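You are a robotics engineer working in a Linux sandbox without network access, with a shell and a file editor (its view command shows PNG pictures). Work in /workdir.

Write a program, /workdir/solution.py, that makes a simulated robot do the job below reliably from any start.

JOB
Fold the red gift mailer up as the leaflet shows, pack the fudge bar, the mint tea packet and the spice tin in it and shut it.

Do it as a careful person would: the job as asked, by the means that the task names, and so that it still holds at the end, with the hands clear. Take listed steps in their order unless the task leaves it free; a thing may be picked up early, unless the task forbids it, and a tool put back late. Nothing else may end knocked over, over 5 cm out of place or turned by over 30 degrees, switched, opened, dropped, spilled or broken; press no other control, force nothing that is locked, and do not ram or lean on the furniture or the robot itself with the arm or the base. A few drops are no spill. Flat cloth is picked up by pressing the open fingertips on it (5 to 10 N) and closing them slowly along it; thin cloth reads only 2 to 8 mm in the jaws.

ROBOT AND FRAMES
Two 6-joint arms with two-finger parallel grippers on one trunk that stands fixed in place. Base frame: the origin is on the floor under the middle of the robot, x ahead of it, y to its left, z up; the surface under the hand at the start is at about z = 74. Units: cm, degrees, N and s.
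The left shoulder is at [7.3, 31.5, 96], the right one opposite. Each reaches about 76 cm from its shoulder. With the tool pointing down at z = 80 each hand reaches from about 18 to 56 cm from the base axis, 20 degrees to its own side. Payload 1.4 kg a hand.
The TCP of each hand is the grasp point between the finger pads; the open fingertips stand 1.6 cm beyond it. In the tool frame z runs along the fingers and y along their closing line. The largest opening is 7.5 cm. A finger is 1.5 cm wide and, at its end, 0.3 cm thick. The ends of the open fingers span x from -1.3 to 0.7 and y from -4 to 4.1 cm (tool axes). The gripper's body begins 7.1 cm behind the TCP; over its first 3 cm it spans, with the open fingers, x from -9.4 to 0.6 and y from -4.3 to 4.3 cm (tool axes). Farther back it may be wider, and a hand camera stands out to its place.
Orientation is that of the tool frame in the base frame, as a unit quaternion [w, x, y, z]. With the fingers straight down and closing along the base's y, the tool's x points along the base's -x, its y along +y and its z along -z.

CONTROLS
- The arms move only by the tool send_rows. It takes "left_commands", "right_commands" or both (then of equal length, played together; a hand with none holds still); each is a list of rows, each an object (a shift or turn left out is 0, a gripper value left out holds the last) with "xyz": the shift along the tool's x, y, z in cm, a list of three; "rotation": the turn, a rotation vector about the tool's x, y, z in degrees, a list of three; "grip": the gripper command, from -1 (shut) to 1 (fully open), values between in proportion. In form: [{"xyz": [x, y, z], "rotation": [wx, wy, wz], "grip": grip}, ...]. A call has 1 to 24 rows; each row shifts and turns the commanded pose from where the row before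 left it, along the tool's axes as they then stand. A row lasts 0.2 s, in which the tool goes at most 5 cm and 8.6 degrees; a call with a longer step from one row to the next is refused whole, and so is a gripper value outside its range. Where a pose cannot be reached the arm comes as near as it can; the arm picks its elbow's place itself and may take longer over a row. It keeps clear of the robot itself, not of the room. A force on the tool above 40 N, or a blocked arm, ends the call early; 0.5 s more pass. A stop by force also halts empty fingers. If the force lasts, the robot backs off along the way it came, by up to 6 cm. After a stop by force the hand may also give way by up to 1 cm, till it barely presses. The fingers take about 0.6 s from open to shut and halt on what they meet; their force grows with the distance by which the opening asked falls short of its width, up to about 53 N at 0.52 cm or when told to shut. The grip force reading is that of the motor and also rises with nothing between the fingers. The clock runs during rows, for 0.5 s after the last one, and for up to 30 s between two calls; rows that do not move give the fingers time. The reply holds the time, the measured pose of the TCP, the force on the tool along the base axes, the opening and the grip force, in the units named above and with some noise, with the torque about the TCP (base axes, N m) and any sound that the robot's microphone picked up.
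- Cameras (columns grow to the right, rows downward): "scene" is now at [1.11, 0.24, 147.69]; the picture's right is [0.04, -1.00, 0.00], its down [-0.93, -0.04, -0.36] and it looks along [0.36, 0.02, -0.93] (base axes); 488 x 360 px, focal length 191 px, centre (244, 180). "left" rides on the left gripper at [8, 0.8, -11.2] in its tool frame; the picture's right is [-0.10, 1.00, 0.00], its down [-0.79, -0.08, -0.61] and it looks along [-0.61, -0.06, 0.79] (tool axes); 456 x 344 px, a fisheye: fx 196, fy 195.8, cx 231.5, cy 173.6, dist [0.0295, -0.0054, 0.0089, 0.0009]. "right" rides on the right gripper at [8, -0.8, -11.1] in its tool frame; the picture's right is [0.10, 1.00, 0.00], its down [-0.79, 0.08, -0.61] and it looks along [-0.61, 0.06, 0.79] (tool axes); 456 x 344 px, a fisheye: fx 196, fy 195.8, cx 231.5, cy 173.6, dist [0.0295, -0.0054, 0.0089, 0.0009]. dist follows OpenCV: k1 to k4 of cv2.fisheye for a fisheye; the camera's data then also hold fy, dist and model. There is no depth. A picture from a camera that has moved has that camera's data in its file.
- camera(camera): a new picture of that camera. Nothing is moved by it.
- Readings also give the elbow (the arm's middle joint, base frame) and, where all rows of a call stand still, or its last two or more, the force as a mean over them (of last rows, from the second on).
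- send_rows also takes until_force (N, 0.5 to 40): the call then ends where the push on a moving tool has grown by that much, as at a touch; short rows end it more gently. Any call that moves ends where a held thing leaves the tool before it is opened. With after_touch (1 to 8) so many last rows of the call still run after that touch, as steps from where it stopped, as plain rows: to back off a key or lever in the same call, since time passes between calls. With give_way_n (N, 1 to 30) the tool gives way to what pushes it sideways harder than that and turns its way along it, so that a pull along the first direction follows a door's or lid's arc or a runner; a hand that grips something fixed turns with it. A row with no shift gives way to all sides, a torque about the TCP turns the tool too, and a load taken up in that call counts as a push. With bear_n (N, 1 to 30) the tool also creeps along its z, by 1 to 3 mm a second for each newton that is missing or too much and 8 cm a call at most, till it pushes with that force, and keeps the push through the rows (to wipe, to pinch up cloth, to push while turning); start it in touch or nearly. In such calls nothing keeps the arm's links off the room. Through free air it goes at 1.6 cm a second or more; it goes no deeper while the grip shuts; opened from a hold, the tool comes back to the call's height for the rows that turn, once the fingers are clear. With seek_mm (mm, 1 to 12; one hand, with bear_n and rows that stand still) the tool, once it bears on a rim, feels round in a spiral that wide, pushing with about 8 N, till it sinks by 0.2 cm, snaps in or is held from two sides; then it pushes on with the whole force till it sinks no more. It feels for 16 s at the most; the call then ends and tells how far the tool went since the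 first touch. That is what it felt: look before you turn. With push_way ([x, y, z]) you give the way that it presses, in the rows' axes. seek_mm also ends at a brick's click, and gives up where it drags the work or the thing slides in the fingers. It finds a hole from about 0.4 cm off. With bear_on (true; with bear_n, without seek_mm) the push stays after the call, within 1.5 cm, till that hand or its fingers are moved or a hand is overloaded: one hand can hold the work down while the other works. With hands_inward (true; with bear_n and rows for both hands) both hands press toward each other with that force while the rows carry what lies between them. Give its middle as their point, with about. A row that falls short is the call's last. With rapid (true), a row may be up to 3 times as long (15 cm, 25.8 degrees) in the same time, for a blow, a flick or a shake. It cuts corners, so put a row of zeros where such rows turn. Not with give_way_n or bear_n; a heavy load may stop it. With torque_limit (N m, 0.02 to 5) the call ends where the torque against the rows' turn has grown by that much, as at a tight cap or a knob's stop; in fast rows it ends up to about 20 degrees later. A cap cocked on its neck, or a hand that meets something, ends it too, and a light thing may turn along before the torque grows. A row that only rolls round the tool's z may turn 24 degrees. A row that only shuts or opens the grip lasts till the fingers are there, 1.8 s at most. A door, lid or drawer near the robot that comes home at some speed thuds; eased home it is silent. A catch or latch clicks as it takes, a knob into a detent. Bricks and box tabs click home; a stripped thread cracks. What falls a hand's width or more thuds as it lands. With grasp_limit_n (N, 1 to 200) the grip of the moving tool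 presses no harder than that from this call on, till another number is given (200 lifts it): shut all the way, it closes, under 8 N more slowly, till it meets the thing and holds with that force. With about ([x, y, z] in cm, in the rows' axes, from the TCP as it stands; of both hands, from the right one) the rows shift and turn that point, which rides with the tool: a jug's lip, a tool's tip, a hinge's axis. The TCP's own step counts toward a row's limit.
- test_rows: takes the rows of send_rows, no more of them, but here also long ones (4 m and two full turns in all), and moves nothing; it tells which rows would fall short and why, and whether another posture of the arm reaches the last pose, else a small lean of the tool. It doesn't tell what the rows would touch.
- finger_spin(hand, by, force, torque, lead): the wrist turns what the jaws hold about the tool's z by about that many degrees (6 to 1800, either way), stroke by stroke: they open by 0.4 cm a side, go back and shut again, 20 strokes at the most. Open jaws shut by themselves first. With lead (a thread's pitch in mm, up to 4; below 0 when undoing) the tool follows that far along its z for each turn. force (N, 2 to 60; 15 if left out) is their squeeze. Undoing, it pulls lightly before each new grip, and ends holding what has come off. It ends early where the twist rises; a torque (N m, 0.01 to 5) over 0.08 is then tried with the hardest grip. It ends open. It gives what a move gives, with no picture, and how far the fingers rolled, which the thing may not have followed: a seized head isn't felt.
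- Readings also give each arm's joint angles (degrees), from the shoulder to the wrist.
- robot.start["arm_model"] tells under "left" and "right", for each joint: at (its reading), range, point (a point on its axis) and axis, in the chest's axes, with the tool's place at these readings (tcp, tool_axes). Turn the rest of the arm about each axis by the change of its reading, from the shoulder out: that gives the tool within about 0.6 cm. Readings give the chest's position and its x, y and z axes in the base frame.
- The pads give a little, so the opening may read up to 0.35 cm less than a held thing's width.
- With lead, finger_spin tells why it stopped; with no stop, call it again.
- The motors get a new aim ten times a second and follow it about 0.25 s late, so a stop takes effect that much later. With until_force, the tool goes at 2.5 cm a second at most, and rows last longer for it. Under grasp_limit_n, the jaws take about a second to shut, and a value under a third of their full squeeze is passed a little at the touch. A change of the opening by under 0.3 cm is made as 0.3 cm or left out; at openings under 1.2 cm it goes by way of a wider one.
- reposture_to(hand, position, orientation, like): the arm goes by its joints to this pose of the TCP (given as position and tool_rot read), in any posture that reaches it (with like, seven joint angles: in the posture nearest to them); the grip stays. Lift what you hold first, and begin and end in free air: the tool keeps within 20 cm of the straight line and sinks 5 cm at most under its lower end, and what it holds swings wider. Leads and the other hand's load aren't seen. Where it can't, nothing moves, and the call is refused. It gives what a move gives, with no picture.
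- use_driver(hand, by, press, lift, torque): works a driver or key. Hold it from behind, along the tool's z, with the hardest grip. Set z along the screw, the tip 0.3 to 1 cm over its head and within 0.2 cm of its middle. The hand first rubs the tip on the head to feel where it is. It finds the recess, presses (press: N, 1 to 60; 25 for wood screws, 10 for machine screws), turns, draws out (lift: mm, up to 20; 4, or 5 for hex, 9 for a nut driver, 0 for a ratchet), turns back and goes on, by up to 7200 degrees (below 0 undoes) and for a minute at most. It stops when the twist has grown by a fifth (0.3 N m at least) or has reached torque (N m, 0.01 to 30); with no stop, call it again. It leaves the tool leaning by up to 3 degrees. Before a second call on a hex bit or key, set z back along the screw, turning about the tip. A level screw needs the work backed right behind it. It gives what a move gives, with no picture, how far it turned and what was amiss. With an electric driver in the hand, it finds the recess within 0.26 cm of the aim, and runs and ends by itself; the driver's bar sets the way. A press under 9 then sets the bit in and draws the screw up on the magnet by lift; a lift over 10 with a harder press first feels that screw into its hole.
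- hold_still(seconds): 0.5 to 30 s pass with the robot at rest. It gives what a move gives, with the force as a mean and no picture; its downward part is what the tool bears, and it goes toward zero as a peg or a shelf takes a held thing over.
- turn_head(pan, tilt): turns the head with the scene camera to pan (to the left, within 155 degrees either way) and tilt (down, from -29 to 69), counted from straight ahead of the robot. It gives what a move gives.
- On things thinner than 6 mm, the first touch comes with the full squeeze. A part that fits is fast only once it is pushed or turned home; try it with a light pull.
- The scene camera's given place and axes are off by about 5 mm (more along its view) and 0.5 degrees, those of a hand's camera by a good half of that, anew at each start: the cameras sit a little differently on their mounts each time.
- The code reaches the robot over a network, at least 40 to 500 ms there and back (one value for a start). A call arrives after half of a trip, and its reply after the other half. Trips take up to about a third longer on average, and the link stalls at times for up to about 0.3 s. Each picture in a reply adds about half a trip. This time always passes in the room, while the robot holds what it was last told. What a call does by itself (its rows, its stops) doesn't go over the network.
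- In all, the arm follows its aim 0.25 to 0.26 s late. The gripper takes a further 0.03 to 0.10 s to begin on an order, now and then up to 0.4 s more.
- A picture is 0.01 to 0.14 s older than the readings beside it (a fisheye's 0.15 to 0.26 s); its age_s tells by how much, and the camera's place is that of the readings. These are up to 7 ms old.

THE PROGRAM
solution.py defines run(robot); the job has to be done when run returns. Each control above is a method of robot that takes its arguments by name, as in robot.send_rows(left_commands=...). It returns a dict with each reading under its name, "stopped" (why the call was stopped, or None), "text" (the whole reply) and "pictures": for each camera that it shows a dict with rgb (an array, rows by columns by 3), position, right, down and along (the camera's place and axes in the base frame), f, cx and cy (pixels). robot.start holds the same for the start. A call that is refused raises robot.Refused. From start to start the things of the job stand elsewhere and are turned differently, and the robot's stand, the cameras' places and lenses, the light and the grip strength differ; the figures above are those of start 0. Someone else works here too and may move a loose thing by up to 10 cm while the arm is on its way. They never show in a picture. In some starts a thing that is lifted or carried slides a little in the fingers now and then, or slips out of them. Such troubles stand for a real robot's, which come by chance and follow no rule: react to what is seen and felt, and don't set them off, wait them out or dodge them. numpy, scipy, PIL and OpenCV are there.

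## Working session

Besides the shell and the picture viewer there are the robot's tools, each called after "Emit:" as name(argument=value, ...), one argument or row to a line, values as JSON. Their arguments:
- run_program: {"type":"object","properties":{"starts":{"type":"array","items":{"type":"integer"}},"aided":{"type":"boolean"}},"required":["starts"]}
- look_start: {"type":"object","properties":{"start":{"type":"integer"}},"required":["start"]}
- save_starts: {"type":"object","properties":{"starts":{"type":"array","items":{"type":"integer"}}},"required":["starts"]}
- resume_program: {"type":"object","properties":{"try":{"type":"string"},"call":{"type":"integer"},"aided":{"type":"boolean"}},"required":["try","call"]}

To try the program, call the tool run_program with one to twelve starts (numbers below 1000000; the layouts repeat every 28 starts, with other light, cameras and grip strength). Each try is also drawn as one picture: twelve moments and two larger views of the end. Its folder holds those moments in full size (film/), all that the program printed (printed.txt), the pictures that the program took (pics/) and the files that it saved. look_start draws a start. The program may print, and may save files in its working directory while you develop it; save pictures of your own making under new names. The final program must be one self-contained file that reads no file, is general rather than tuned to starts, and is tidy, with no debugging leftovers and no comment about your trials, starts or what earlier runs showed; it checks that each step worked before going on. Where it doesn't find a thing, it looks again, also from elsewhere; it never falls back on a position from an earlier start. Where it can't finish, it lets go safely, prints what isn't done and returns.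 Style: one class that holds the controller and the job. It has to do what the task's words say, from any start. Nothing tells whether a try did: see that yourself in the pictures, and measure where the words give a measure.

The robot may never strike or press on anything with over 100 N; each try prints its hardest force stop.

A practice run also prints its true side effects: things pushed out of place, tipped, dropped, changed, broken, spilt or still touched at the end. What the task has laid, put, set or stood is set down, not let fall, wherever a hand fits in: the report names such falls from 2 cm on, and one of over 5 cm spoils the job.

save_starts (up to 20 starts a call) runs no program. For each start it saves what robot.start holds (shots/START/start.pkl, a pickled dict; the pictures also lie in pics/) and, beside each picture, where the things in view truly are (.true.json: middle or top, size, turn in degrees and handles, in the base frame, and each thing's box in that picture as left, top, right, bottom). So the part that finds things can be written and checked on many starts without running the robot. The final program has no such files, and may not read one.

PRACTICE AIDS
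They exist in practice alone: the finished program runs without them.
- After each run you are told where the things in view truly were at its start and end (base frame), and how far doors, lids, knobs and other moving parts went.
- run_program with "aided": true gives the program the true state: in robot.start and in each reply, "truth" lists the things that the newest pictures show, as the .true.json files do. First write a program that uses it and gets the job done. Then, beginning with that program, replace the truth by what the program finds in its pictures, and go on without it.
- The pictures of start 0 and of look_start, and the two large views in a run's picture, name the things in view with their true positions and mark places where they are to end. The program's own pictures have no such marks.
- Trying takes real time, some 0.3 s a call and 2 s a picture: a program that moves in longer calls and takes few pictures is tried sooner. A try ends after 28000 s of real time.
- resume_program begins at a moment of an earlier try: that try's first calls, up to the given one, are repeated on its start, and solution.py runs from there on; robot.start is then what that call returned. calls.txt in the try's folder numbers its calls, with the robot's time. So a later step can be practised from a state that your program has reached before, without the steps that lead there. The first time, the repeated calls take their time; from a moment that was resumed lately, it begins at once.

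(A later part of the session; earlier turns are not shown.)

```bash
cd /workdir; ls; wc -l src/*.py dev/*.py; cat src/00_head.py src/10_arm.py
```

```text
dev
geo.py
last.sh
pics
res.sh
runs
shots
solution.py
src
start0
v
   153 src/00_head.py
   162 src/10_arm.py
   299 src/20_see.py
    73 src/30_start.py
    26 src/40_fold.py
    45 dev/bot0.py
    98 dev/bot1.py
    55 dev/c1.py
     6 dev/c2.py
    39 dev/c3.py
    41 dev/c4.py
    54 dev/clr.py
    76 dev/dbg.py
    15 dev/exp.py
    24 dev/f1.py
    15 dev/h1.py
    15 dev/h2.py
    38 dev/kin.py
    10 dev/mont.py
    16 dev/r1.py
   713 dev/sol.py
     7 dev/t1.py
    13 dev/t2.py
    24 dev/t3.py
    16 dev/tr.py
    22 dev/vis0.py
  2055 total
"""Folds the red gift mailer, packs the three treats in it and shuts it.

Lengths are in cm, forces in N and angles in degrees (joints in radians). The mailer's frame has its
origin under the middle of the base, x to the right and y toward the lid. Moves are written for the
right hand and mirrored for the left one.
"""
import cv2
import numpy as np
from scipy.ndimage import gaussian_filter1d, map_coordinates
from scipy.spatial.transform import Rotation

HANDS = ('left', 'right')
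SIDE = {'left': -1, 'right': 1}
OTHER = {'left': 'right', 'right': 'left'}
TABLE = 74.0
CARD = 0.3
UP = np.array([0., 0., 1.])

# The six moving joints: servo stiffness (N cm / rad), friction band, sag, backlash and give under load.
JOINTS = [0, 1, 3, 4, 5, 6]
STIFFNESS = np.array([8000, 8000, 8000, 1050, 1050, 1050.])
FRICTION = np.radians([0.32, 0.46, 0.36, 0.45, 0.62, 0.5])
LOAD_FRICTION = 0.13
SAG = np.radians([0, -0.1, -0.25, 0.1, 0, 0])
BACKLASH = np.radians([0.16, 0.06, 0.03, 0.04, 0.08, 0.05])
GIVE = np.radians([0.05, 0.04, 0.08, 0.5, 0.5, 0.5]) / 100
TIP = np.array([-0.05, 0, 1.6])
NOSE = np.array([0.4, 0, 1.5])

# Panels: name -> (parent, a point of the crease, its axis, outline on the flat blank).
def _mirrored(points):
    return [(-x, y) for x, y in reversed(points)]


def _whole(half):
    return half + _mirrored(half)


PANELS = {
    'base': (None, None, None, _whole([(9.33, -5.65), (9.33, 5.65)])),
    'front': ('base', (0, -5.65), (-1, 0), _whole([(.4, -12.03), (.87, -12.45), (1, -12.95), (9, -12.95), (9, -5.65)])),
    'back': ('base', (0, 5.65), (1, 0), _whole([(9, 5.65), (9, 12.95)])),
    'lid': ('back', (0, 12.95), (1, 0), _whole([(8.19, 12.95), (8.19, 23.91)])),
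    'flap': ('lid', (0, 23.91), (1, 0), _whole([(7.48, 23.91), (7.48, 28.4), (7.27, 29.3), (6.8, 29.95), (6.15, 30.42),
                                               (5.3, 30.58)])),
}
_EAR = [(9, 5.85), (13.7, 5.85), (14.05, 6.2), (14.05, 11.08), (11.6, 12.52), (9, 12.7)]
for _hand, _s in SIDE.items():
    for _name, _parent, _x, _outline in (
            ('front ear', 'front', 9, [(x, -y) for x, y in reversed(_EAR)]),
            ('back ear', 'back', 9, _EAR),
            ('wing', 'lid', 8.19, [(8.19, 13.15), (10, 13.63), (11.75, 14.88), (13.3, 16.55), (14.34, 17.95),
                                   (14.34, 21.18), (8.19, 23.38)]),
            ('outer', 'base', 9.33, [(9.33, -5.76), (16.63, -5.76), (16.63, 5.76), (9.33, 5.76)]),
            ('top', _hand + ' outer', 16.63, [(16.63, -5.35), (17.31, -5.33), (17.31, 5.33), (16.63, 5.35)]),
            ('inner', _hand + ' top', 17.31, [(17.31, -5.33), (24.2, -5.05), (24.2, 5.05), (17.31, 5.33)])):
        PANELS[f'{_hand} {_name}'] = (_parent, (_s * _x, 0), (0, -_s), _outline if _s > 0 else _mirrored(_outline))
NAMES = list(PANELS)

# Edges of an open finger that its own camera sees against the table (tool frame, the finger at +y).
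FINGER_EDGES = [[(0.7, 4.01, 1.2), (0.7, 4.4, -1.0)], [(0.7, 4.76, -2.0), (0.7, 5.89, -4.7)],
                [(-0.2, 3.75, 1.56), (-0.7, 3.75, 1.31)], [(-1.37, 3.75, 0.6), (-3.17, 3.75, -2.2)]]

# Layout of the estimate: mailer pose, crease angles, and the errors of the arms and the cameras.
POSE = slice(0, 6)
CREASE = {name: 5 + i for i, name in enumerate(NAMES) if i}
OFFSET = {'left': slice(22, 28), 'right': slice(28, 34)}
MOUNT = {'left': slice(34, 40), 'right': slice(40, 46), 'scene': slice(46, 52)}
LENS = {'left': 52, 'right': 53, 'scene': 54}
SIZE = 55


class Trouble(Exception):
    """A step can't go on as planned."""


def unit(v):
    v = np.asarray(v, float)
    return v / (np.linalg.norm(v, axis=-1, keepdims=True) + 1e-12)


def cross(a, b):
    return np.stack([a[..., 1] * b[..., 2] - a[..., 2] * b[..., 1], a[..., 2] * b[..., 0] - a[..., 0] * b[..., 2],
                     a[..., 0] * b[..., 1] - a[..., 1] * b[..., 0]], -1)


def turn(v):
    """Rotation matrix of a rotation vector in radians."""
    return cv2.Rodrigues(np.asarray(v, float))[0]


def turn_of(matrix):
    return Rotation.from_matrix(matrix).as_rotvec()


def about(axis, degrees):
    return turn(np.radians(degrees) * np.asarray(axis, float))


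def heading(degrees):
    return np.array([np.cos(np.radians(degrees)), np.sin(np.radians(degrees)), 0.])


def aim(camera, out=0., back=0.):
    """Fingers down with the camera toward an azimuth, then the wrist leaned toward +x (out) and +y (back)."""
    x = heading(camera)
    return about((-1, 0, 0), back) @ about((0, 1, 0), out) @ np.column_stack([x, cross(-UP, x), -UP])


def bent(panel, point, **angles):
    """Place and axes of a point of the flat blank's right half, with creases folded by some degrees."""
    name = panel if panel in PANELS else 'right ' + panel.replace('_', ' ')
    point, axes = np.asarray(point, float), np.eye(3)
    while name != 'base':
        parent, pivot, axis, _ = PANELS[name]
        rot = about([*axis, 0], angles.get(name.replace('right ', '').replace(' ', '_'), 0))
        pivot = np.array([*pivot, CARD / 2])
        point, axes, name = pivot + rot @ (point - pivot), rot @ axes, parent
    return point, axes


def sample(image, pixels):
    return map_coordinates(image, [pixels[..., 1], pixels[..., 0]], order=1, mode='nearest')


class MailerJob:
    def __init__(self, robot):
        self.robot = robot
        self.reading = robot.start
        chest = np.array(robot.start['chest position'], float)
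        self.arms = {}
        for hand in HANDS:
            model = robot.start['arm_model'][hand]
            self.arms[hand] = dict(
                at=np.radians(model['at'])[JOINTS], limits=np.radians(model['range'])[JOINTS],
                points=np.array(model['point'])[JOINTS] + chest, axes=unit(np.array(model['axis'])[JOINTS]),
                tcp=np.array(model['tcp']) + chest, tool=Rotation.from_matrix(np.array(model['tool_axes']).T).as_matrix())
        self.x = np.zeros(SIZE)
        spread = np.zeros(SIZE)
        spread[:22] = 1e-3
        for hand in HANDS:
            spread[OFFSET[hand]] = np.radians([.6, .5, .5, 2, 2, 2])
            spread[MOUNT[hand]] = [.3] * 3 + [.007] * 3
        spread[MOUNT['scene']] = [.6] * 3 + [.01] * 3
        spread[list(LENS.values())] = .005
        self.cov = np.diag(spread ** 2)
        self.drift = {hand: np.zeros(6) for hand in HANDS}
        self.last_way = {hand: np.zeros(6) for hand in HANDS}
        self.commanded, self.goal, self.force = {}, {}, {}
        for hand in HANDS:
            self.settle(hand)
        self.build_model()

    # ---------------------------------------------------------------- arms

    def chain(self, hand, q):
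        """Tool position and axes, and the joints' points and axes, at joint angles q."""
        arm = self.arms[hand]
        rot, shift, points, axes = np.eye(3), np.zeros(3), np.empty((6, 3)), np.empty((6, 3))
        for i in range(6):
            points[i], axes[i] = rot @ arm['points'][i] + shift, rot @ arm['axes'][i]
            rot = rot @ turn(arm['axes'][i] * (q[i] - arm['at'][i]))
            shift = points[i] - rot @ arm['points'][i]
        return rot @ arm['tcp'] + shift, rot @ arm['tool'], points, axes

    def solve(self, hand, position, rot, q):
        """Joint angles near q for a tool pose, and how far they miss it."""
        limits = self.arms[hand]['limits']
        for _ in range(40):
            p, r, points, axes = self.chain(hand, q)
            miss = np.r_[position - p, 20 * turn_of(rot @ r.T)]
            if np.abs(miss).max() < 3e-3:
                break
            jac = np.hstack([cross(axes, p - points), 20 * axes])
            step = np.linalg.solve(jac @ jac.T + .5 * np.eye(6), jac @ miss)
            q = np.clip(q + step * min(1, .4 / np.abs(step).max()), limits[:, 0] + .01, limits[:, 1] - .01)
        return q, np.abs(miss).max()

    def read_pose(self, hand):
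        w, x, y, z = self.reading[hand + '_tool_rot']
        return np.array(self.reading[hand + '_position'], float), Rotation.from_quat([x, y, z, w]).as_matrix()

    def read_joints(self, hand):
        return self.solve(hand, *self.read_pose(hand), np.radians(self.reading[hand + '_joint angles'])[JOINTS])[0]

    def weight(self, hand, q):
        """The torque of the arm's own weight on its joints."""
        p, rot, points, axes = self.chain(hand, q)
        masses = [(points[1:3].mean(0), 14, 1), (points[2:4].mean(0), 10, 2), (points[3:5].mean(0), 4, 3),
                  (p + rot @ [-3, 0, -12], 10, 5)]
        return sum((np.arange(6) <= last) * cross(axes, at - points)[:, 2] * -weight for at, weight, last in masses)

    def bend(self, hand, q):
        """What backlash and the arm's own weight add to the joint angles that the motors read."""
        return GIVE * (self.weight(hand, q) - [0, 780, 440, 37, 0, 0]) - BACKLASH * self.last_way[hand]

    def joint_error(self, hand, q):
        return self.x[OFFSET[hand]] + self.drift[hand] + self.bend(hand, q)

    def joints(self, hand):
        q = self.read_joints(hand)
        return q + self.joint_error(hand, q)

    def point(self, hand, offset=TIP):
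        """Where a point of the tool truly is."""
        p, rot = self.chain(hand, self.joints(hand))[:2]
        return p + rot @ offset

    def settle(self, hand):
        """Takes the place where the hand is as the start of its next move."""
        self.commanded[hand] = self.read_pose(hand)
        self.goal[hand] = self.joints(hand)
        self.force[hand] = np.zeros(3)

    def route(self, hand, stops, offset=TIP, pace=2.5, grip=None):
        """Rows (joints, grip, force, offset) that lead a tool point straight through stops in the base frame.

        A stop may give: at (the point's place), rot, grip, push (force on the surroundings), pace (cm a row), rows.
        """
        q, force, rows = self.goal[hand], self.force[hand], []
        p, rot = self.chain(hand, q)[:2]
        p = p + rot @ offset
        for stop in stops:
            p1, rot1 = np.asarray(stop.get('at', p), float), stop.get('rot', rot)
            force1, swing = np.asarray(stop.get('push', (0, 0, 0)), float), turn_of(rot.T @ rot1)
            length = max(np.linalg.norm(p1 - p) / stop.get('pace', pace), np.degrees(np.linalg.norm(swing)) / 5)
            count = max(stop.get('rows', 1), int(np.ceil(length + np.linalg.norm(force1 - force) / 5 - .05)))
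            for t in np.arange(1, count + 1) / count:
                r = rot @ turn(swing * t)
                q, miss = self.solve(hand, p + (p1 - p) * t - r @ offset, r, q)
                if miss > .5:
                    raise Trouble(f'the {hand} hand cannot reach {np.round(p1).tolist()}')
                rows.append((q, stop.get('grip', grip), force + (force1 - force) * t, offset))
            p, rot, force = p1, rot1, force1
        return rows

    def play(self, routes, **options):
        """Runs routes of one or both hands, making up for the joints' errors, friction and softness."""
        poses = {}
        for hand, rows in routes.items():
            limits, poses[hand], last = self.arms[hand]['limits'], [], self.commanded[hand]
            for q, grip, force, offset in rows:
                self.last_way[hand] = np.clip(self.last_way[hand] + (q - self.goal[hand]) / np.radians(.15), -1, 1)
                self.goal[hand], self.force[hand] = q, force
                p, rot, points, axes = self.chain(hand, q)
                torque = cross(axes, p + rot @ offset - points) @ force
                friction = FRICTION + LOAD_FRICTION * np.abs(self.weight(hand, q) - torque) / STIFFNESS
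                q = q - self.joint_error(hand, q) + SAG + friction * self.last_way[hand] + torque * (1 / STIFFNESS + GIVE)
                p, rot = self.chain(hand, np.clip(q, limits[:, 0] + .01, limits[:, 1] - .01))[:2]
                swing = turn_of(last[1].T @ rot)
                count = int(max(np.linalg.norm(p - last[0]) / 4.9, np.degrees(np.linalg.norm(swing)) / 8.4)) + 1
                poses[hand] += [(last[0] + (p - last[0]) * t, last[1] @ turn(swing * t), grip)
                                for t in np.arange(1, count + 1) / count]
                last = p, rot
        self.send(poses, **options)

    def send(self, poses, **options):
        total = max(len(rows) for rows in poses.values())
        for first in range(0, total, 24):
            commands = {}
            for hand, rows in poses.items():
                commands[hand + '_commands'] = []
                for i in range(first, min(total, first + 24)):
                    p, rot, grip = rows[min(i, len(rows) - 1)]
                    p0, rot0 = self.commanded[hand]
                    row = {'xyz': (rot0.T @ (p - p0)).tolist(), 'rotation': np.degrees(turn_of(rot0.T @ rot)).tolist()}
                    if grip is not None:
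                        row['grip'] = float(grip)
                    commands[hand + '_commands'].append(row)
                    self.commanded[hand] = p, rot
            self.reading = self.robot.send_rows(**commands, **options)
            short = [key for key in self.reading if 'out of reach' in key]
            if self.reading['stopped'] or short:
                for hand in poses:
                    self.settle(hand)
                raise Trouble(self.reading['stopped'] or f'{short[0]}: {self.reading[short[0]]}')

    def move(self, hand, *stops, offset=TIP, pace=2.5, grip=None, **options):
        self.play({hand: self.route(hand, stops, offset, pace, grip)}, **options)

    def set_grip(self, hand, grip, **options):
        self.send({hand: [self.commanded[hand] + (grip,)]}, **options)

    def posture(self, hand, at, rot, offset=TIP):
        """Joint angles for a tool pose with the elbow up, or None."""
        p = np.asarray(at, float) - rot @ offset
        wrist = p + rot @ [-4.4, 0, -17] - self.arms[hand]['points'][0]
        for roll in (0, 1.3, -1.3):
            q, miss = self.solve(hand, p, rot, np.array([np.arctan2(wrist[1], wrist[0]), .5, 1.4, .9, 1.57, roll]))
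            if miss < .05 and q[2] > .55:
                return q
        return None

    def swing(self, hand, goals, grip=None):
        """Rows that take the arm by its joints through postures, in free air."""
        q, rows = self.goal[hand], []
        for goal in goals:
            poses = [self.chain(hand, q + (goal - q) * t)[:2] for t in np.linspace(0, 1, 6)]
            length = max(max(np.linalg.norm(b[0] - a[0]) / 3.8, np.degrees(np.linalg.norm(turn_of(a[1].T @ b[1]))) / 7)
                         for a, b in zip(poses, poses[1:]))
            count = int(5 * length) + 1
            rows += [(q + (goal - q) * t, grip, np.zeros(3), TIP) for t in np.arange(1, count + 1) / count]
            q = goal
        return rows

    def hand_hulls(self, width):
        """Corner points of the convex parts of a hand in its tool frame."""
        w = width / 2
        finger = np.array([(.8, 0, 1.6), (-.9, 0, 1.6), (.8, .35, 1.6), (-.9, .35, 1.6), (1, .9, -1.3), (-3.4, .9, -1.3),
                           (1.2, 2.4, -5), (1.2, 2.4, -7.2), (1.2, 0, -7.2), (-9.4, 0, -7.2), (-9.4, 2.4, -7.2)]) + [0, w, 0]
        blocks = [((-9.4, 1.2), (-4.3, 4.3), (-10.1, -6.4)), ((-7.6, -1.2), (-3.2, 3.2), (-22, -10)),
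                  ((-1.2, 10.3), (-2.4, 2.4), (-15, -10.5))]
        return [finger, finger * [1, -1, 1]] + [np.array([(x, y, z) for x in xs for y in ys for z in zs], float)
                                                for xs, ys, zs in blocks]
```

```bash
cd /workdir; cat src/20_see.py src/30_start.py src/40_fold.py
```

```text
    # ---------------------------------------------------------------- the mailer's model

    def build_model(self):
        """Samples the panels' edges, and draws a map that tells the panel at each place of the flat blank."""
        self.panel_map = np.full((1000, 1100), -1, np.int16)
        points, normals, panels = [], [], []
        self.moved_by = np.zeros((len(NAMES), len(NAMES)), bool)
        for i, (name, (parent, _, _, outline)) in enumerate(PANELS.items()):
            outline = np.array(outline, float)
            cv2.fillPoly(self.panel_map, [np.round((outline + [27.5, 16]) * 320 - 8).astype(np.int32)], i, shift=4)
            if parent:
                self.moved_by[i] = self.moved_by[NAMES.index(parent)]
                self.moved_by[i, i] = True
            for a, b in zip(outline, np.roll(outline, -1, 0)):
                count = int(np.linalg.norm(b - a) / .7)
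                along = unit(b - a)
                for t in (np.arange(count) + 1) / (count + 1):
                    points.append([*(a + (b - a) * t), CARD / 2])
                    normals.append([along[1], -along[0], 0])
                    panels.append(i)
        self.edge_points, self.edge_normals, self.edge_panels = np.array(points), np.array(normals), np.array(panels)

    def frame(self, x=None):
        """Origin and axes of the mailer."""
        x = self.x if x is None else x
        return x[:3] + TABLE * UP, turn([x[3], x[4], 0]) @ turn(x[5] * UP)

    def angle(self, name):
        return np.degrees(self.x[CREASE[name]])

    def unfold(self, x):
        """For each panel the map from the flat blank to the base frame, and the twist of its crease."""
        shift, rot = self.frame(x)
        rots, shifts, twists = [rot], [shift], [np.zeros(6)]
        for name in NAMES[1:]:
            parent, pivot, axis, _ = PANELS[name]
            i, pivot, axis = NAMES.index(parent), np.array([*pivot, CARD / 2]), np.array([*axis, 0.])
            at, way = rots[i] @ pivot + shifts[i], rots[i] @ axis
            rots.append(rots[i] @ turn(axis * x[CREASE[name]]))
            shifts.append(at - rots[-1] @ pivot)
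            twists.append(np.r_[way, cross(at, way)])
        return np.array(rots), np.array(shifts), np.array(twists)

    def cast(self, rots, shifts, origin, rays):
        """The nearest panel (-1 for none) that each ray meets, and its distance."""
        starts = np.einsum('kij,ki->kj', rots, origin - shifts)[:, None]
        ways = rays @ rots
        depth = (CARD / 2 - starts[..., 2]) / np.where(np.abs(ways[..., 2]) < 1e-6, 1e-6, ways[..., 2])
        cells = np.clip((starts[..., :2] + depth[..., None] * ways[..., :2] + [27.5, 16]) * 20, 0, [1099, 999]).astype(int)
        hit = (self.panel_map[cells[..., 1], cells[..., 0]] == np.arange(len(NAMES))[:, None]) & (depth > 0)
        depth = np.where(hit, depth, np.inf)
        return np.where(hit.any(0), depth.argmin(0), -1), depth.min(0)

    # ---------------------------------------------------------------- cameras

    def shoot(self, camera):
        """Takes a picture and keeps with it what the fitting needs."""
        view = dict(self.robot.camera(camera=camera)['pictures'][camera], name=camera)
        view['at'] = np.array(view['position'], float)
        view['axes'] = Rotation.from_matrix(np.column_stack([view['right'], view['down'], view['along']])).as_matrix()
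        view['error'] = np.zeros(7)
        view['arms'] = {hand: (self.joints(hand), self.reading[hand + '_gripper_width']) for hand in HANDS}
        if camera in HANDS:
            view['q'] = self.read_joints(camera)
            view['bend'] = self.bend(camera, view['q'])
            p, rot = self.chain(camera, view['q'])[:2]
            view['at'], view['axes'] = (view['at'] - p) @ rot, rot.T @ view['axes']
        return self.develop(view)

    def develop(self, view):
        rgb = cv2.GaussianBlur(view['rgb'].astype(np.float32), (0, 0), .7)
        view['light'] = np.log(rgb.sum(2) + 20)
        view['red'] = rgb[..., 0] - 1.25 * rgb[..., 1]
        view['redness'] = (rgb[..., 0] - rgb[..., 1]) / (rgb[..., 0] + rgb[..., 1] + 10)
        view['clear'] = self.clear_of_robot(view)
        return view

    def place_camera(self, view, x=None):
        """A view's camera pose, the pose of what carries it, and the twists of its mount and of the view's own error."""
        x = self.x if x is None else x
        name = view['name']
        if name in HANDS:
            p, rot, points, axes = self.chain(name, view['q'] + view['bend'] + x[OFFSET[name]] + view['error'][:6])
        else:
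            p, rot = np.zeros(3), np.eye(3)
        mount = x[MOUNT[name]] + (0 if name in HANDS else view['error'][:6])
        at, look = p + rot @ (view['at'] + mount[:3]), rot @ turn(mount[3:]) @ view['axes']
        mount_twists = np.block([[np.zeros((3, 3)), rot.T], [rot.T, cross(at, rot.T)]])
        return at, look, (p, rot), mount_twists, np.hstack([axes, cross(points, axes)]) if name in HANDS else mount_twists

    def project(self, view, local, x=None):
        """Pixels of points given in a camera's own axes."""
        scale = 1 + (self.x if x is None else x)[LENS[view['name']]]
        if view.get('model') == 'fisheye':
            radius = np.hypot(local[..., 0], local[..., 1]) + 1e-9
            theta = np.minimum(np.arctan2(radius, local[..., 2]), 1.5)
            scale = scale * theta * np.polyval([*view['dist'][::-1], 1], theta ** 2) / radius
        else:
            scale = scale / np.maximum(local[..., 2], 1)
        return local[..., :2] * scale[..., None] * [view['f'], view.get('fy', view['f'])] + [view['cx'], view['cy']]

    def pixels(self, view, points):
        at, look = self.place_camera(view)[:2]
        return self.project(view, (points - at) @ look)

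    def clear_of_robot(self, view):
        """Mask of the pixels that neither the arms nor the fisheye's rim hide."""
        height, width = view['rgb'].shape[:2]
        mask = np.zeros((height, width), np.uint8)
        mask[4:-4, 4:-4] = 1
        if view['name'] in HANDS:
            mask &= cv2.circle(np.zeros_like(mask), (width // 2, height // 2), width // 2 - 10, 1, -1)
        at, look = self.place_camera(view)[:2]
        for hand, (q, opening) in view['arms'].items():
            p, rot, points, _ = self.chain(hand, q)
            own = hand == view['name']
            if own:
                p, rot = self.place_camera(view)[2]
            for hull in self.hand_hulls(opening)[:4 if own else 5]:
                local = (p + hull @ rot.T - at) @ look
                local = np.concatenate([local + (local[:, None] - local) * t for t in (0, .25, .5)]).reshape(-1, 3)
                local = local[unit(local)[:, 2] > .15]
                if len(local) > 2:
                    corners = cv2.convexHull(np.round(self.project(view, local)).astype(np.int32))
                    cv2.fillConvexPoly(mask, corners, 0)
                    cv2.polylines(mask, [corners], True, 0, 7)
            for a, b in [] if own else zip(points[1:5], points[2:6]):
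                for local in (np.linspace(a, b, 10) - at) @ look:
                    if unit(local)[2] > .2:
                        radius = view['f'] * 4.8 / max(np.linalg.norm(local), 6)
                        cv2.circle(mask, tuple(int(v) for v in self.project(view, local)), int(radius), 0, -1)
        return mask

    # ---------------------------------------------------------------- fitting the model to pictures

    def visible_edges(self, view, x, rots, shifts):
        """The model's edge points that a view should show: place, panel, pixel, outward normal and kind."""
        at, look = self.place_camera(view, x)[:2]
        rot, panels = rots[self.edge_panels], self.edge_panels
        middle = np.einsum('nij,nj->ni', rot, self.edge_points) + shifts[panels]
        outward, face = np.einsum('nij,nj->ni', rot, self.edge_normals), rot[:, :, 2]
        distance = np.linalg.norm(middle - at, axis=1)
        ray = (middle - at) / distance[:, None]
        slant = (ray * face).sum(1)
        points = middle - face * np.sign(slant)[:, None] * CARD / 2
        across = unit(cross(ray, cross(face, outward)))
        across *= np.sign((across * outward).sum(1))[:, None]
        pixel = self.project(view, (points - at) @ look, x)
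        along = unit(self.project(view, (points + .05 * cross(face, outward) - at) @ look, x) - pixel)
        normal = along[:, ::-1] * [1, -1]
        normal *= np.sign(((self.project(view, (points + .05 * across - at) @ look, x) - pixel) * normal).sum(1))[:, None]
        margin = across * (2.5 / view['f'])
        inside, _ = self.cast(rots, shifts, at, ray - margin)
        outside, behind = self.cast(rots, shifts, at, ray + margin)
        beyond, _ = self.cast(rots, shifts, at, ray + 2 * margin)
        contrast = np.abs((face * rots[outside, :, 2]).sum(1)) < .8
        silhouette = (outside < 0) & (beyond < 0)
        overlap = (outside >= 0) & (outside != panels) & ((behind > distance + 2) | contrast & (behind > distance - 1))
        keep = (inside == panels) & (np.abs(slant) > .12) & (silhouette | overlap) & (((points - at) @ look)[:, 2] > 1)
        for reach in (-3, 3):
            keep &= sample(view['clear'], pixel + reach * normal) > 0
        return points[keep], panels[keep], pixel[keep], normal[keep], silhouette[keep]

    def edge_strength(self, view, pixel, normal, silhouette, steps):
        """How much each place along the normals looks like the edge: red to not red, or a step of light."""
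        places = pixel[:, None] + steps[:, None] * normal[:, None]
        red, light = sample(view['red'], places), sample(view['light'], places)
        inner = sample(view['red'], places - 2.5 * normal[:, None])
        is_red = sample(view['redness'], places - 2.5 * normal[:, None]) > .3
        stays_red = sample(view['redness'], places + 2.5 * normal[:, None]) > .3
        fall = -gaussian_filter1d(red, 1.2, order=1, mode='nearest') * 6 / np.maximum(inner, 15)
        step = np.abs(gaussian_filter1d(light, 1.2, order=1, mode='nearest')) * 30
        strength = np.where(silhouette[:, None], fall * ~stays_red, np.minimum(step, .6 + .1 * step) * stays_red)
        return strength * is_red * (sample(view['clear'], places) > 0)

    def best_step(self, strength, steps, reach):
        """Offset of the likeliest edge along each normal, and its strength."""
        peaks = (strength[:, 1:-1] >= strength[:, :-2]) & (strength[:, 1:-1] >= strength[:, 2:])
        best = (peaks * strength[:, 1:-1] * np.exp(-.5 * (steps[1:-1] / reach) ** 2)).argmax(1) + 1
        before, peak, after = (strength[np.arange(len(best)), best + k] for k in (-1, 0, 1))
        between = np.clip(.5 * (after - before) / np.maximum(2 * peak - before - after, 1e-6), -.5, .5)
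        return steps[best] + .5 * between, peak

    def finger_edges(self, view, x, steps, reach):
        """Matches the open fingers' outlines, which tell how the camera sits on the hand."""
        at, look, (p, rot) = self.place_camera(view, x)[:3]
        points, normals = [], []
        for side in (1, -1):
            for i, (a, b) in enumerate(np.array(FINGER_EDGES) * [1, side, 1]):
                line = p + np.linspace(a, b, 2 + int(np.linalg.norm(b - a) / .5)) @ rot.T
                pixel = self.project(view, (line - at) @ look, x)
                normal = unit(np.gradient(pixel, axis=0))[:, ::-1] * [1, -1]
                points.append(line)
                normals.append(normal * np.sign(normal[:, :1]) * side * (1 if i < 2 else -1))
        points, normal = np.vstack(points), np.vstack(normals)
        places = self.project(view, (points - at) @ look, x)[:, None] + steps[:, None] * normal[:, None]
        rise = gaussian_filter1d(sample(view['rgb'][..., 0].astype(np.float32), places), 1.6, order=1, mode='nearest') / 15
        found, strength = self.best_step(rise, steps, reach)
        return points, normal, found, np.clip(2 * strength - .6, 0, 1)

    def wrenches(self, view, x, points, normal):
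        """How far each edge moves along its normal in the picture, for a twist of its point and for the lens."""
        at, look = self.place_camera(view, x)[:2]
        local = (points - at) @ look
        pixel = self.project(view, local, x)
        pull = np.stack([((self.project(view, local + .01 * row, x) - pixel) * normal).sum(1) for row in look], 1) * 100
        return np.hstack([cross(points, pull), pull]), ((pixel - [view['cx'], view['cy']]) * normal).sum(1)

    def fit(self, views, reaches=(6, 4, 3, 2, 1.5, 1.5), start=None, fingers=False):
        """Fits the estimate to the edges in some views. Gives the state, its covariance and the edges' agreement."""
        x = (self.x if start is None else start).copy()
        size = SIZE + 7 * len(views)
        prior = np.zeros((size, size))
        prior[:SIZE, :SIZE] = np.linalg.inv(self.cov)
        for i, view in enumerate(views):
            spread = np.radians([.12, .12, .15, .25, .25, .3]) if view['name'] in HANDS else [.03] * 3 + [.0005] * 3
            own = np.arange(7) + SIZE + 7 * i
            prior[own, own] = np.r_[spread, .3] ** -2.
            view['error'] = np.zeros(7)
        for reach in reaches:
            steps = np.arange(-2 * reach - 1, 2 * reach + 1.1, .5)
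            rots, shifts, twists = self.unfold(x)
            pose_twists = np.block([[np.zeros((3, 3)), np.eye(3)], [np.eye(3), cross(shifts[0], np.eye(3))]])
            normal_matrix = prior.copy()
            gradient = -prior @ np.concatenate([x - self.x] + [view['error'] for view in views])
            seen, matched = np.zeros(len(NAMES)), np.zeros(len(NAMES))
            for i, view in enumerate(views):
                name, own = view['name'], SIZE + 7 * i
                mount_twists, own_twists = self.place_camera(view, x)[3:]
                points, panels, pixel, normal, silhouette = self.visible_edges(view, x, rots, shifts)
                found, strength = self.best_step(self.edge_strength(view, pixel, normal, silhouette, steps), steps, reach)
                miss = found - view['error'][6] * silhouette
                trust = np.clip(3 * strength - .6, 0, 1) * np.where(silhouette, 1, .3)
                wrench, zoom = self.wrenches(view, x, points, normal)
                jac = np.zeros((len(points), size))
                jac[:, POSE] = wrench @ pose_twists.T
                jac[:, 6:22] = (wrench @ twists.T * self.moved_by[panels])[:, 1:]
                jac[:, MOUNT[name]] = -wrench @ mount_twists.T
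                jac[:, own:own + 6] = -wrench @ own_twists.T
                jac[:, own + 6], jac[:, LENS[name]] = silhouette, zoom
                if name in HANDS:
                    jac[:, OFFSET[name]] = jac[:, own:own + 6]
                np.add.at(seen, panels, np.where(silhouette, 1, .3))
                np.add.at(matched, panels, trust * (np.abs(miss) < 1.5))
                if fingers and name in HANDS:
                    points, normal, finger_miss, finger_trust = self.finger_edges(view, x, steps, reach)
                    wrench, zoom = self.wrenches(view, x, points, normal)
                    more = np.zeros((len(points), size))
                    more[:, MOUNT[name]], more[:, LENS[name]] = -wrench @ mount_twists.T, zoom
                    jac, miss, trust = np.vstack([jac, more]), np.r_[miss, finger_miss], np.r_[trust, finger_trust]
                weight = trust / (1 + (miss / (.6 * reach)) ** 2) ** 2 / max(1, .6 * reach) ** 2
                normal_matrix += (jac.T * weight) @ jac
                gradient += jac.T @ (weight * miss)
            step = np.linalg.solve(normal_matrix, gradient)
            x += step[:SIZE]
            for i, view in enumerate(views):
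                view['error'] = view['error'] + step[SIZE + 7 * i:SIZE + 7 * i + 7]
        return dict(x=x, cov=np.linalg.inv(normal_matrix)[:SIZE, :SIZE], seen=seen, matched=matched,
                    share=matched.sum() / (seen.sum() + 1), errors=[view['error'] for view in views])

    def accept(self, views, result):
        self.x, self.cov = result['x'], result['cov']
        for view, error in zip(views, result['errors']):
            view['error'] = error
            if view['name'] in HANDS:
                self.drift[view['name']] = error[:6]

    def doubt(self, shift=0., creases=None):
        """Widens the estimate: the mailer's place by some cm, and creases by some degrees."""
        self.cov[POSE, POSE] += np.diag(np.square([shift, shift, 0, 0, 0, shift / 12]))
        for name, spread in (creases or {}).items():
            self.cov[CREASE[name], CREASE[name]] += np.radians(spread) ** 2

    def table_grid(self, cell, height=CARD):
        xs, ys = np.meshgrid(np.arange(5, 95, cell), np.arange(-70, 70, cell))
        return np.stack([xs, ys, np.full_like(xs, TABLE + height)], -1)

    def search(self, view, turns):
        """Slides and turns the mailer's silhouette over the scene picture; gives the state that covers the red best."""
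        cell, x = .7, self.x.copy()
        grid = self.table_grid(cell)
        pixel = self.pixels(view, grid)
        red = (np.where(sample(view['redness'], pixel) > .3, 1, -1) * sample(view['clear'], pixel)).astype(np.float32)
        red = cv2.copyMakeBorder(red, 48, 48, 48, 48, cv2.BORDER_CONSTANT, value=0)
        at = self.place_camera(view)[0]
        patch = np.stack([*np.meshgrid(np.arange(-48, 49) * cell, np.arange(-48, 49) * cell), np.zeros((97, 97))], -1)
        rays = unit(patch + [x[0], x[1], TABLE + CARD] - at).reshape(-1, 3)
        best = -np.inf, x
        for change in turns:
            trial = x.copy()
            trial[5] += np.radians(change)
            shape = (self.cast(*self.unfold(trial)[:2], at, rays)[0] >= 0).reshape(97, 97).astype(np.float32)
            scores = cv2.matchTemplate(red, shape, cv2.TM_CCORR)
            row, column = np.unravel_index(scores.argmax(), scores.shape)
            if scores[row, column] > best[0]:
                trial[:2] = grid[row, column, :2]
                best = scores[row, column], trial
        return best[1]

    # ---------------------------------------------------------------- moves in the mailer's frame

    def placed(self, hand, stop, frame=None):
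        """A stop written for the right hand in the mailer's frame, as one for this hand in the base frame."""
        origin, axes = frame or self.frame()
        axes, stop = axes * [SIDE[hand], 1, 1], dict(stop)
        if 'at' in stop:
            stop['at'] = origin + axes @ np.asarray(stop['at'], float)
        if 'rot' in stop:
            stop['rot'] = axes @ stop['rot'] * [1, SIDE[hand], 1]
        if 'push' in stop:
            stop['push'] = axes @ np.asarray(stop['push'], float)
        return stop

    def work(self, hand, *stops, offset=TIP, pace=2.5, grip=None, **options):
        offset = np.asarray(offset) * [1, SIDE[hand], 1]
        self.move(hand, *[self.placed(hand, stop) for stop in stops], offset=offset, pace=pace, grip=grip, **options)

    def local(self, hand, offset=TIP):
        """Where a tool point is in the mailer's frame, mirrored for the left hand."""
        origin, axes = self.frame()
        return (self.point(hand, np.asarray(offset) * [1, SIDE[hand], 1]) - origin) @ axes * [SIDE[hand], 1, 1]

    def travel(self, hand, *stops, offset=TIP, grip=None, frame=None):
        """Takes a hand by its joints through stops in the mailer's frame."""
        goals = []
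        for stop in stops:
            stop = self.placed(hand, stop, frame)
            goals.append(self.posture(hand, stop['at'], stop['rot'], np.asarray(offset) * [1, SIDE[hand], 1]))
            if goals[-1] is None:
                raise Trouble(f"the {hand} hand cannot reach {np.round(stop['at']).tolist()}")
        self.play({hand: self.swing(hand, goals, grip)})

    def square(self, x=0., y=0.):
        """The frame of a mailer that lies at (x, y) with its lid away from the robot."""
        return np.array([x, y, TABLE]), about(UP, -90)

    def park(self, *hands):
        routes = {}
        for hand in hands:
            stop = self.placed(hand, dict(at=(44, 29, 17), rot=aim(-90, 10, -10)), self.square())
            routes[hand] = self.swing(hand, [self.posture(hand, stop['at'], stop['rot'])], 1)
        self.play(routes)

    # ---------------------------------------------------------------- finding the blank

    def find_blank(self):
        self.park(*HANDS)
        self.reading = self.robot.turn_head(pan=0, tilt=60)
        view = self.shoot('scene')
        self.x[:2] = 42, 0
        self.x = self.search(view, range(0, 360, 4))
        self.doubt(3)
        self.accept([view], self.fit([view]))
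        return view

    def calibrate(self, scene):
        """Learns the errors of the arms and the cameras from pictures of the flat blank."""
        origin, axes = self.frame()
        middle = origin + axes @ [0, 5, 0]
        frame = self.square(np.clip(middle[0] - 4, 35, 41), np.clip(middle[1], -8, 8))
        views = [scene]
        for hand in HANDS:
            for at, rot in (((8, 6, 10), aim(0, 40, -20)), ((2, 2, 12), aim(0, 15)), ((3, 8, 10), aim(-90, 0, -15)),
                            ((9, 4, 8), aim(-60, 10, 5)), ((8, 4, 9), aim(-150, 25))):
                self.travel(hand, dict(at=at, rot=rot), frame=frame)
                self.send({hand: [self.commanded[hand] + (None,)]})
                views.append(self.shoot(hand))
            self.park(hand)
        result = self.fit(views, (14, 12, 10, 8, 6, 5, 4, 3, 3, 2, 2, 1.5, 1.5, 1.5), fingers=True)
        self.accept(views, result)
        return views, result

    # ---------------------------------------------------------------- folding

    def hold(self, hand, x, y, rot, force=27.):
        """Pins the mailer to the table with the shut fingers."""
        self.travel(hand, dict(at=(x, y, 9), rot=rot), offset=NOSE, grip=-1)
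        self.work(hand, dict(at=(x, y, 1.2)), dict(at=(x, y, .3), pace=.5), dict(push=(0, 0, -force)), offset=NOSE)

    def unhold(self, hand):
        x, y, _ = self.local(hand, NOSE)
        self.work(hand, dict(at=(x, y, .5)), dict(at=(x, y, 9)), offset=NOSE)

    def pick_edge(self, hand, path, outward, rot, offset, force, brace=None):
        """Lifts a flat panel by friction on its edge. path holds the edge's places and the push's ways."""
        edge = path[0][0]
        start = edge + .9 * np.asarray(outward)
        self.travel(hand, dict(at=start + [0, 0, 4], rot=rot), offset=offset, grip=1)
        self.work(hand, dict(at=start + [0, 0, .8]), dict(at=start, pace=.4), dict(at=start, push=(0, 0, -5), rows=2), offset=offset)
        self.log('seat', hand, offset)
        self.work(hand, dict(at=edge, push=-3 * path[0][1] - 4 * UP, rows=3), dict(push=-force * path[0][1] - 6 * UP, rows=3), offset=offset)
        self.log('load', hand, offset)
        self.work(hand, dict(push=-force * path[0][1], rows=2),
                  *[dict(at=at, push=-force * way, pace=.6) for at, way in path[1:]], offset=offset)
        self.log('lift', hand, offset)
        at = self.local(hand, offset)
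        self.work(hand, dict(at=at), dict(at=at + 2.5 * np.asarray(outward) + UP), offset=offset)
        self.log('off', hand, offset)
```

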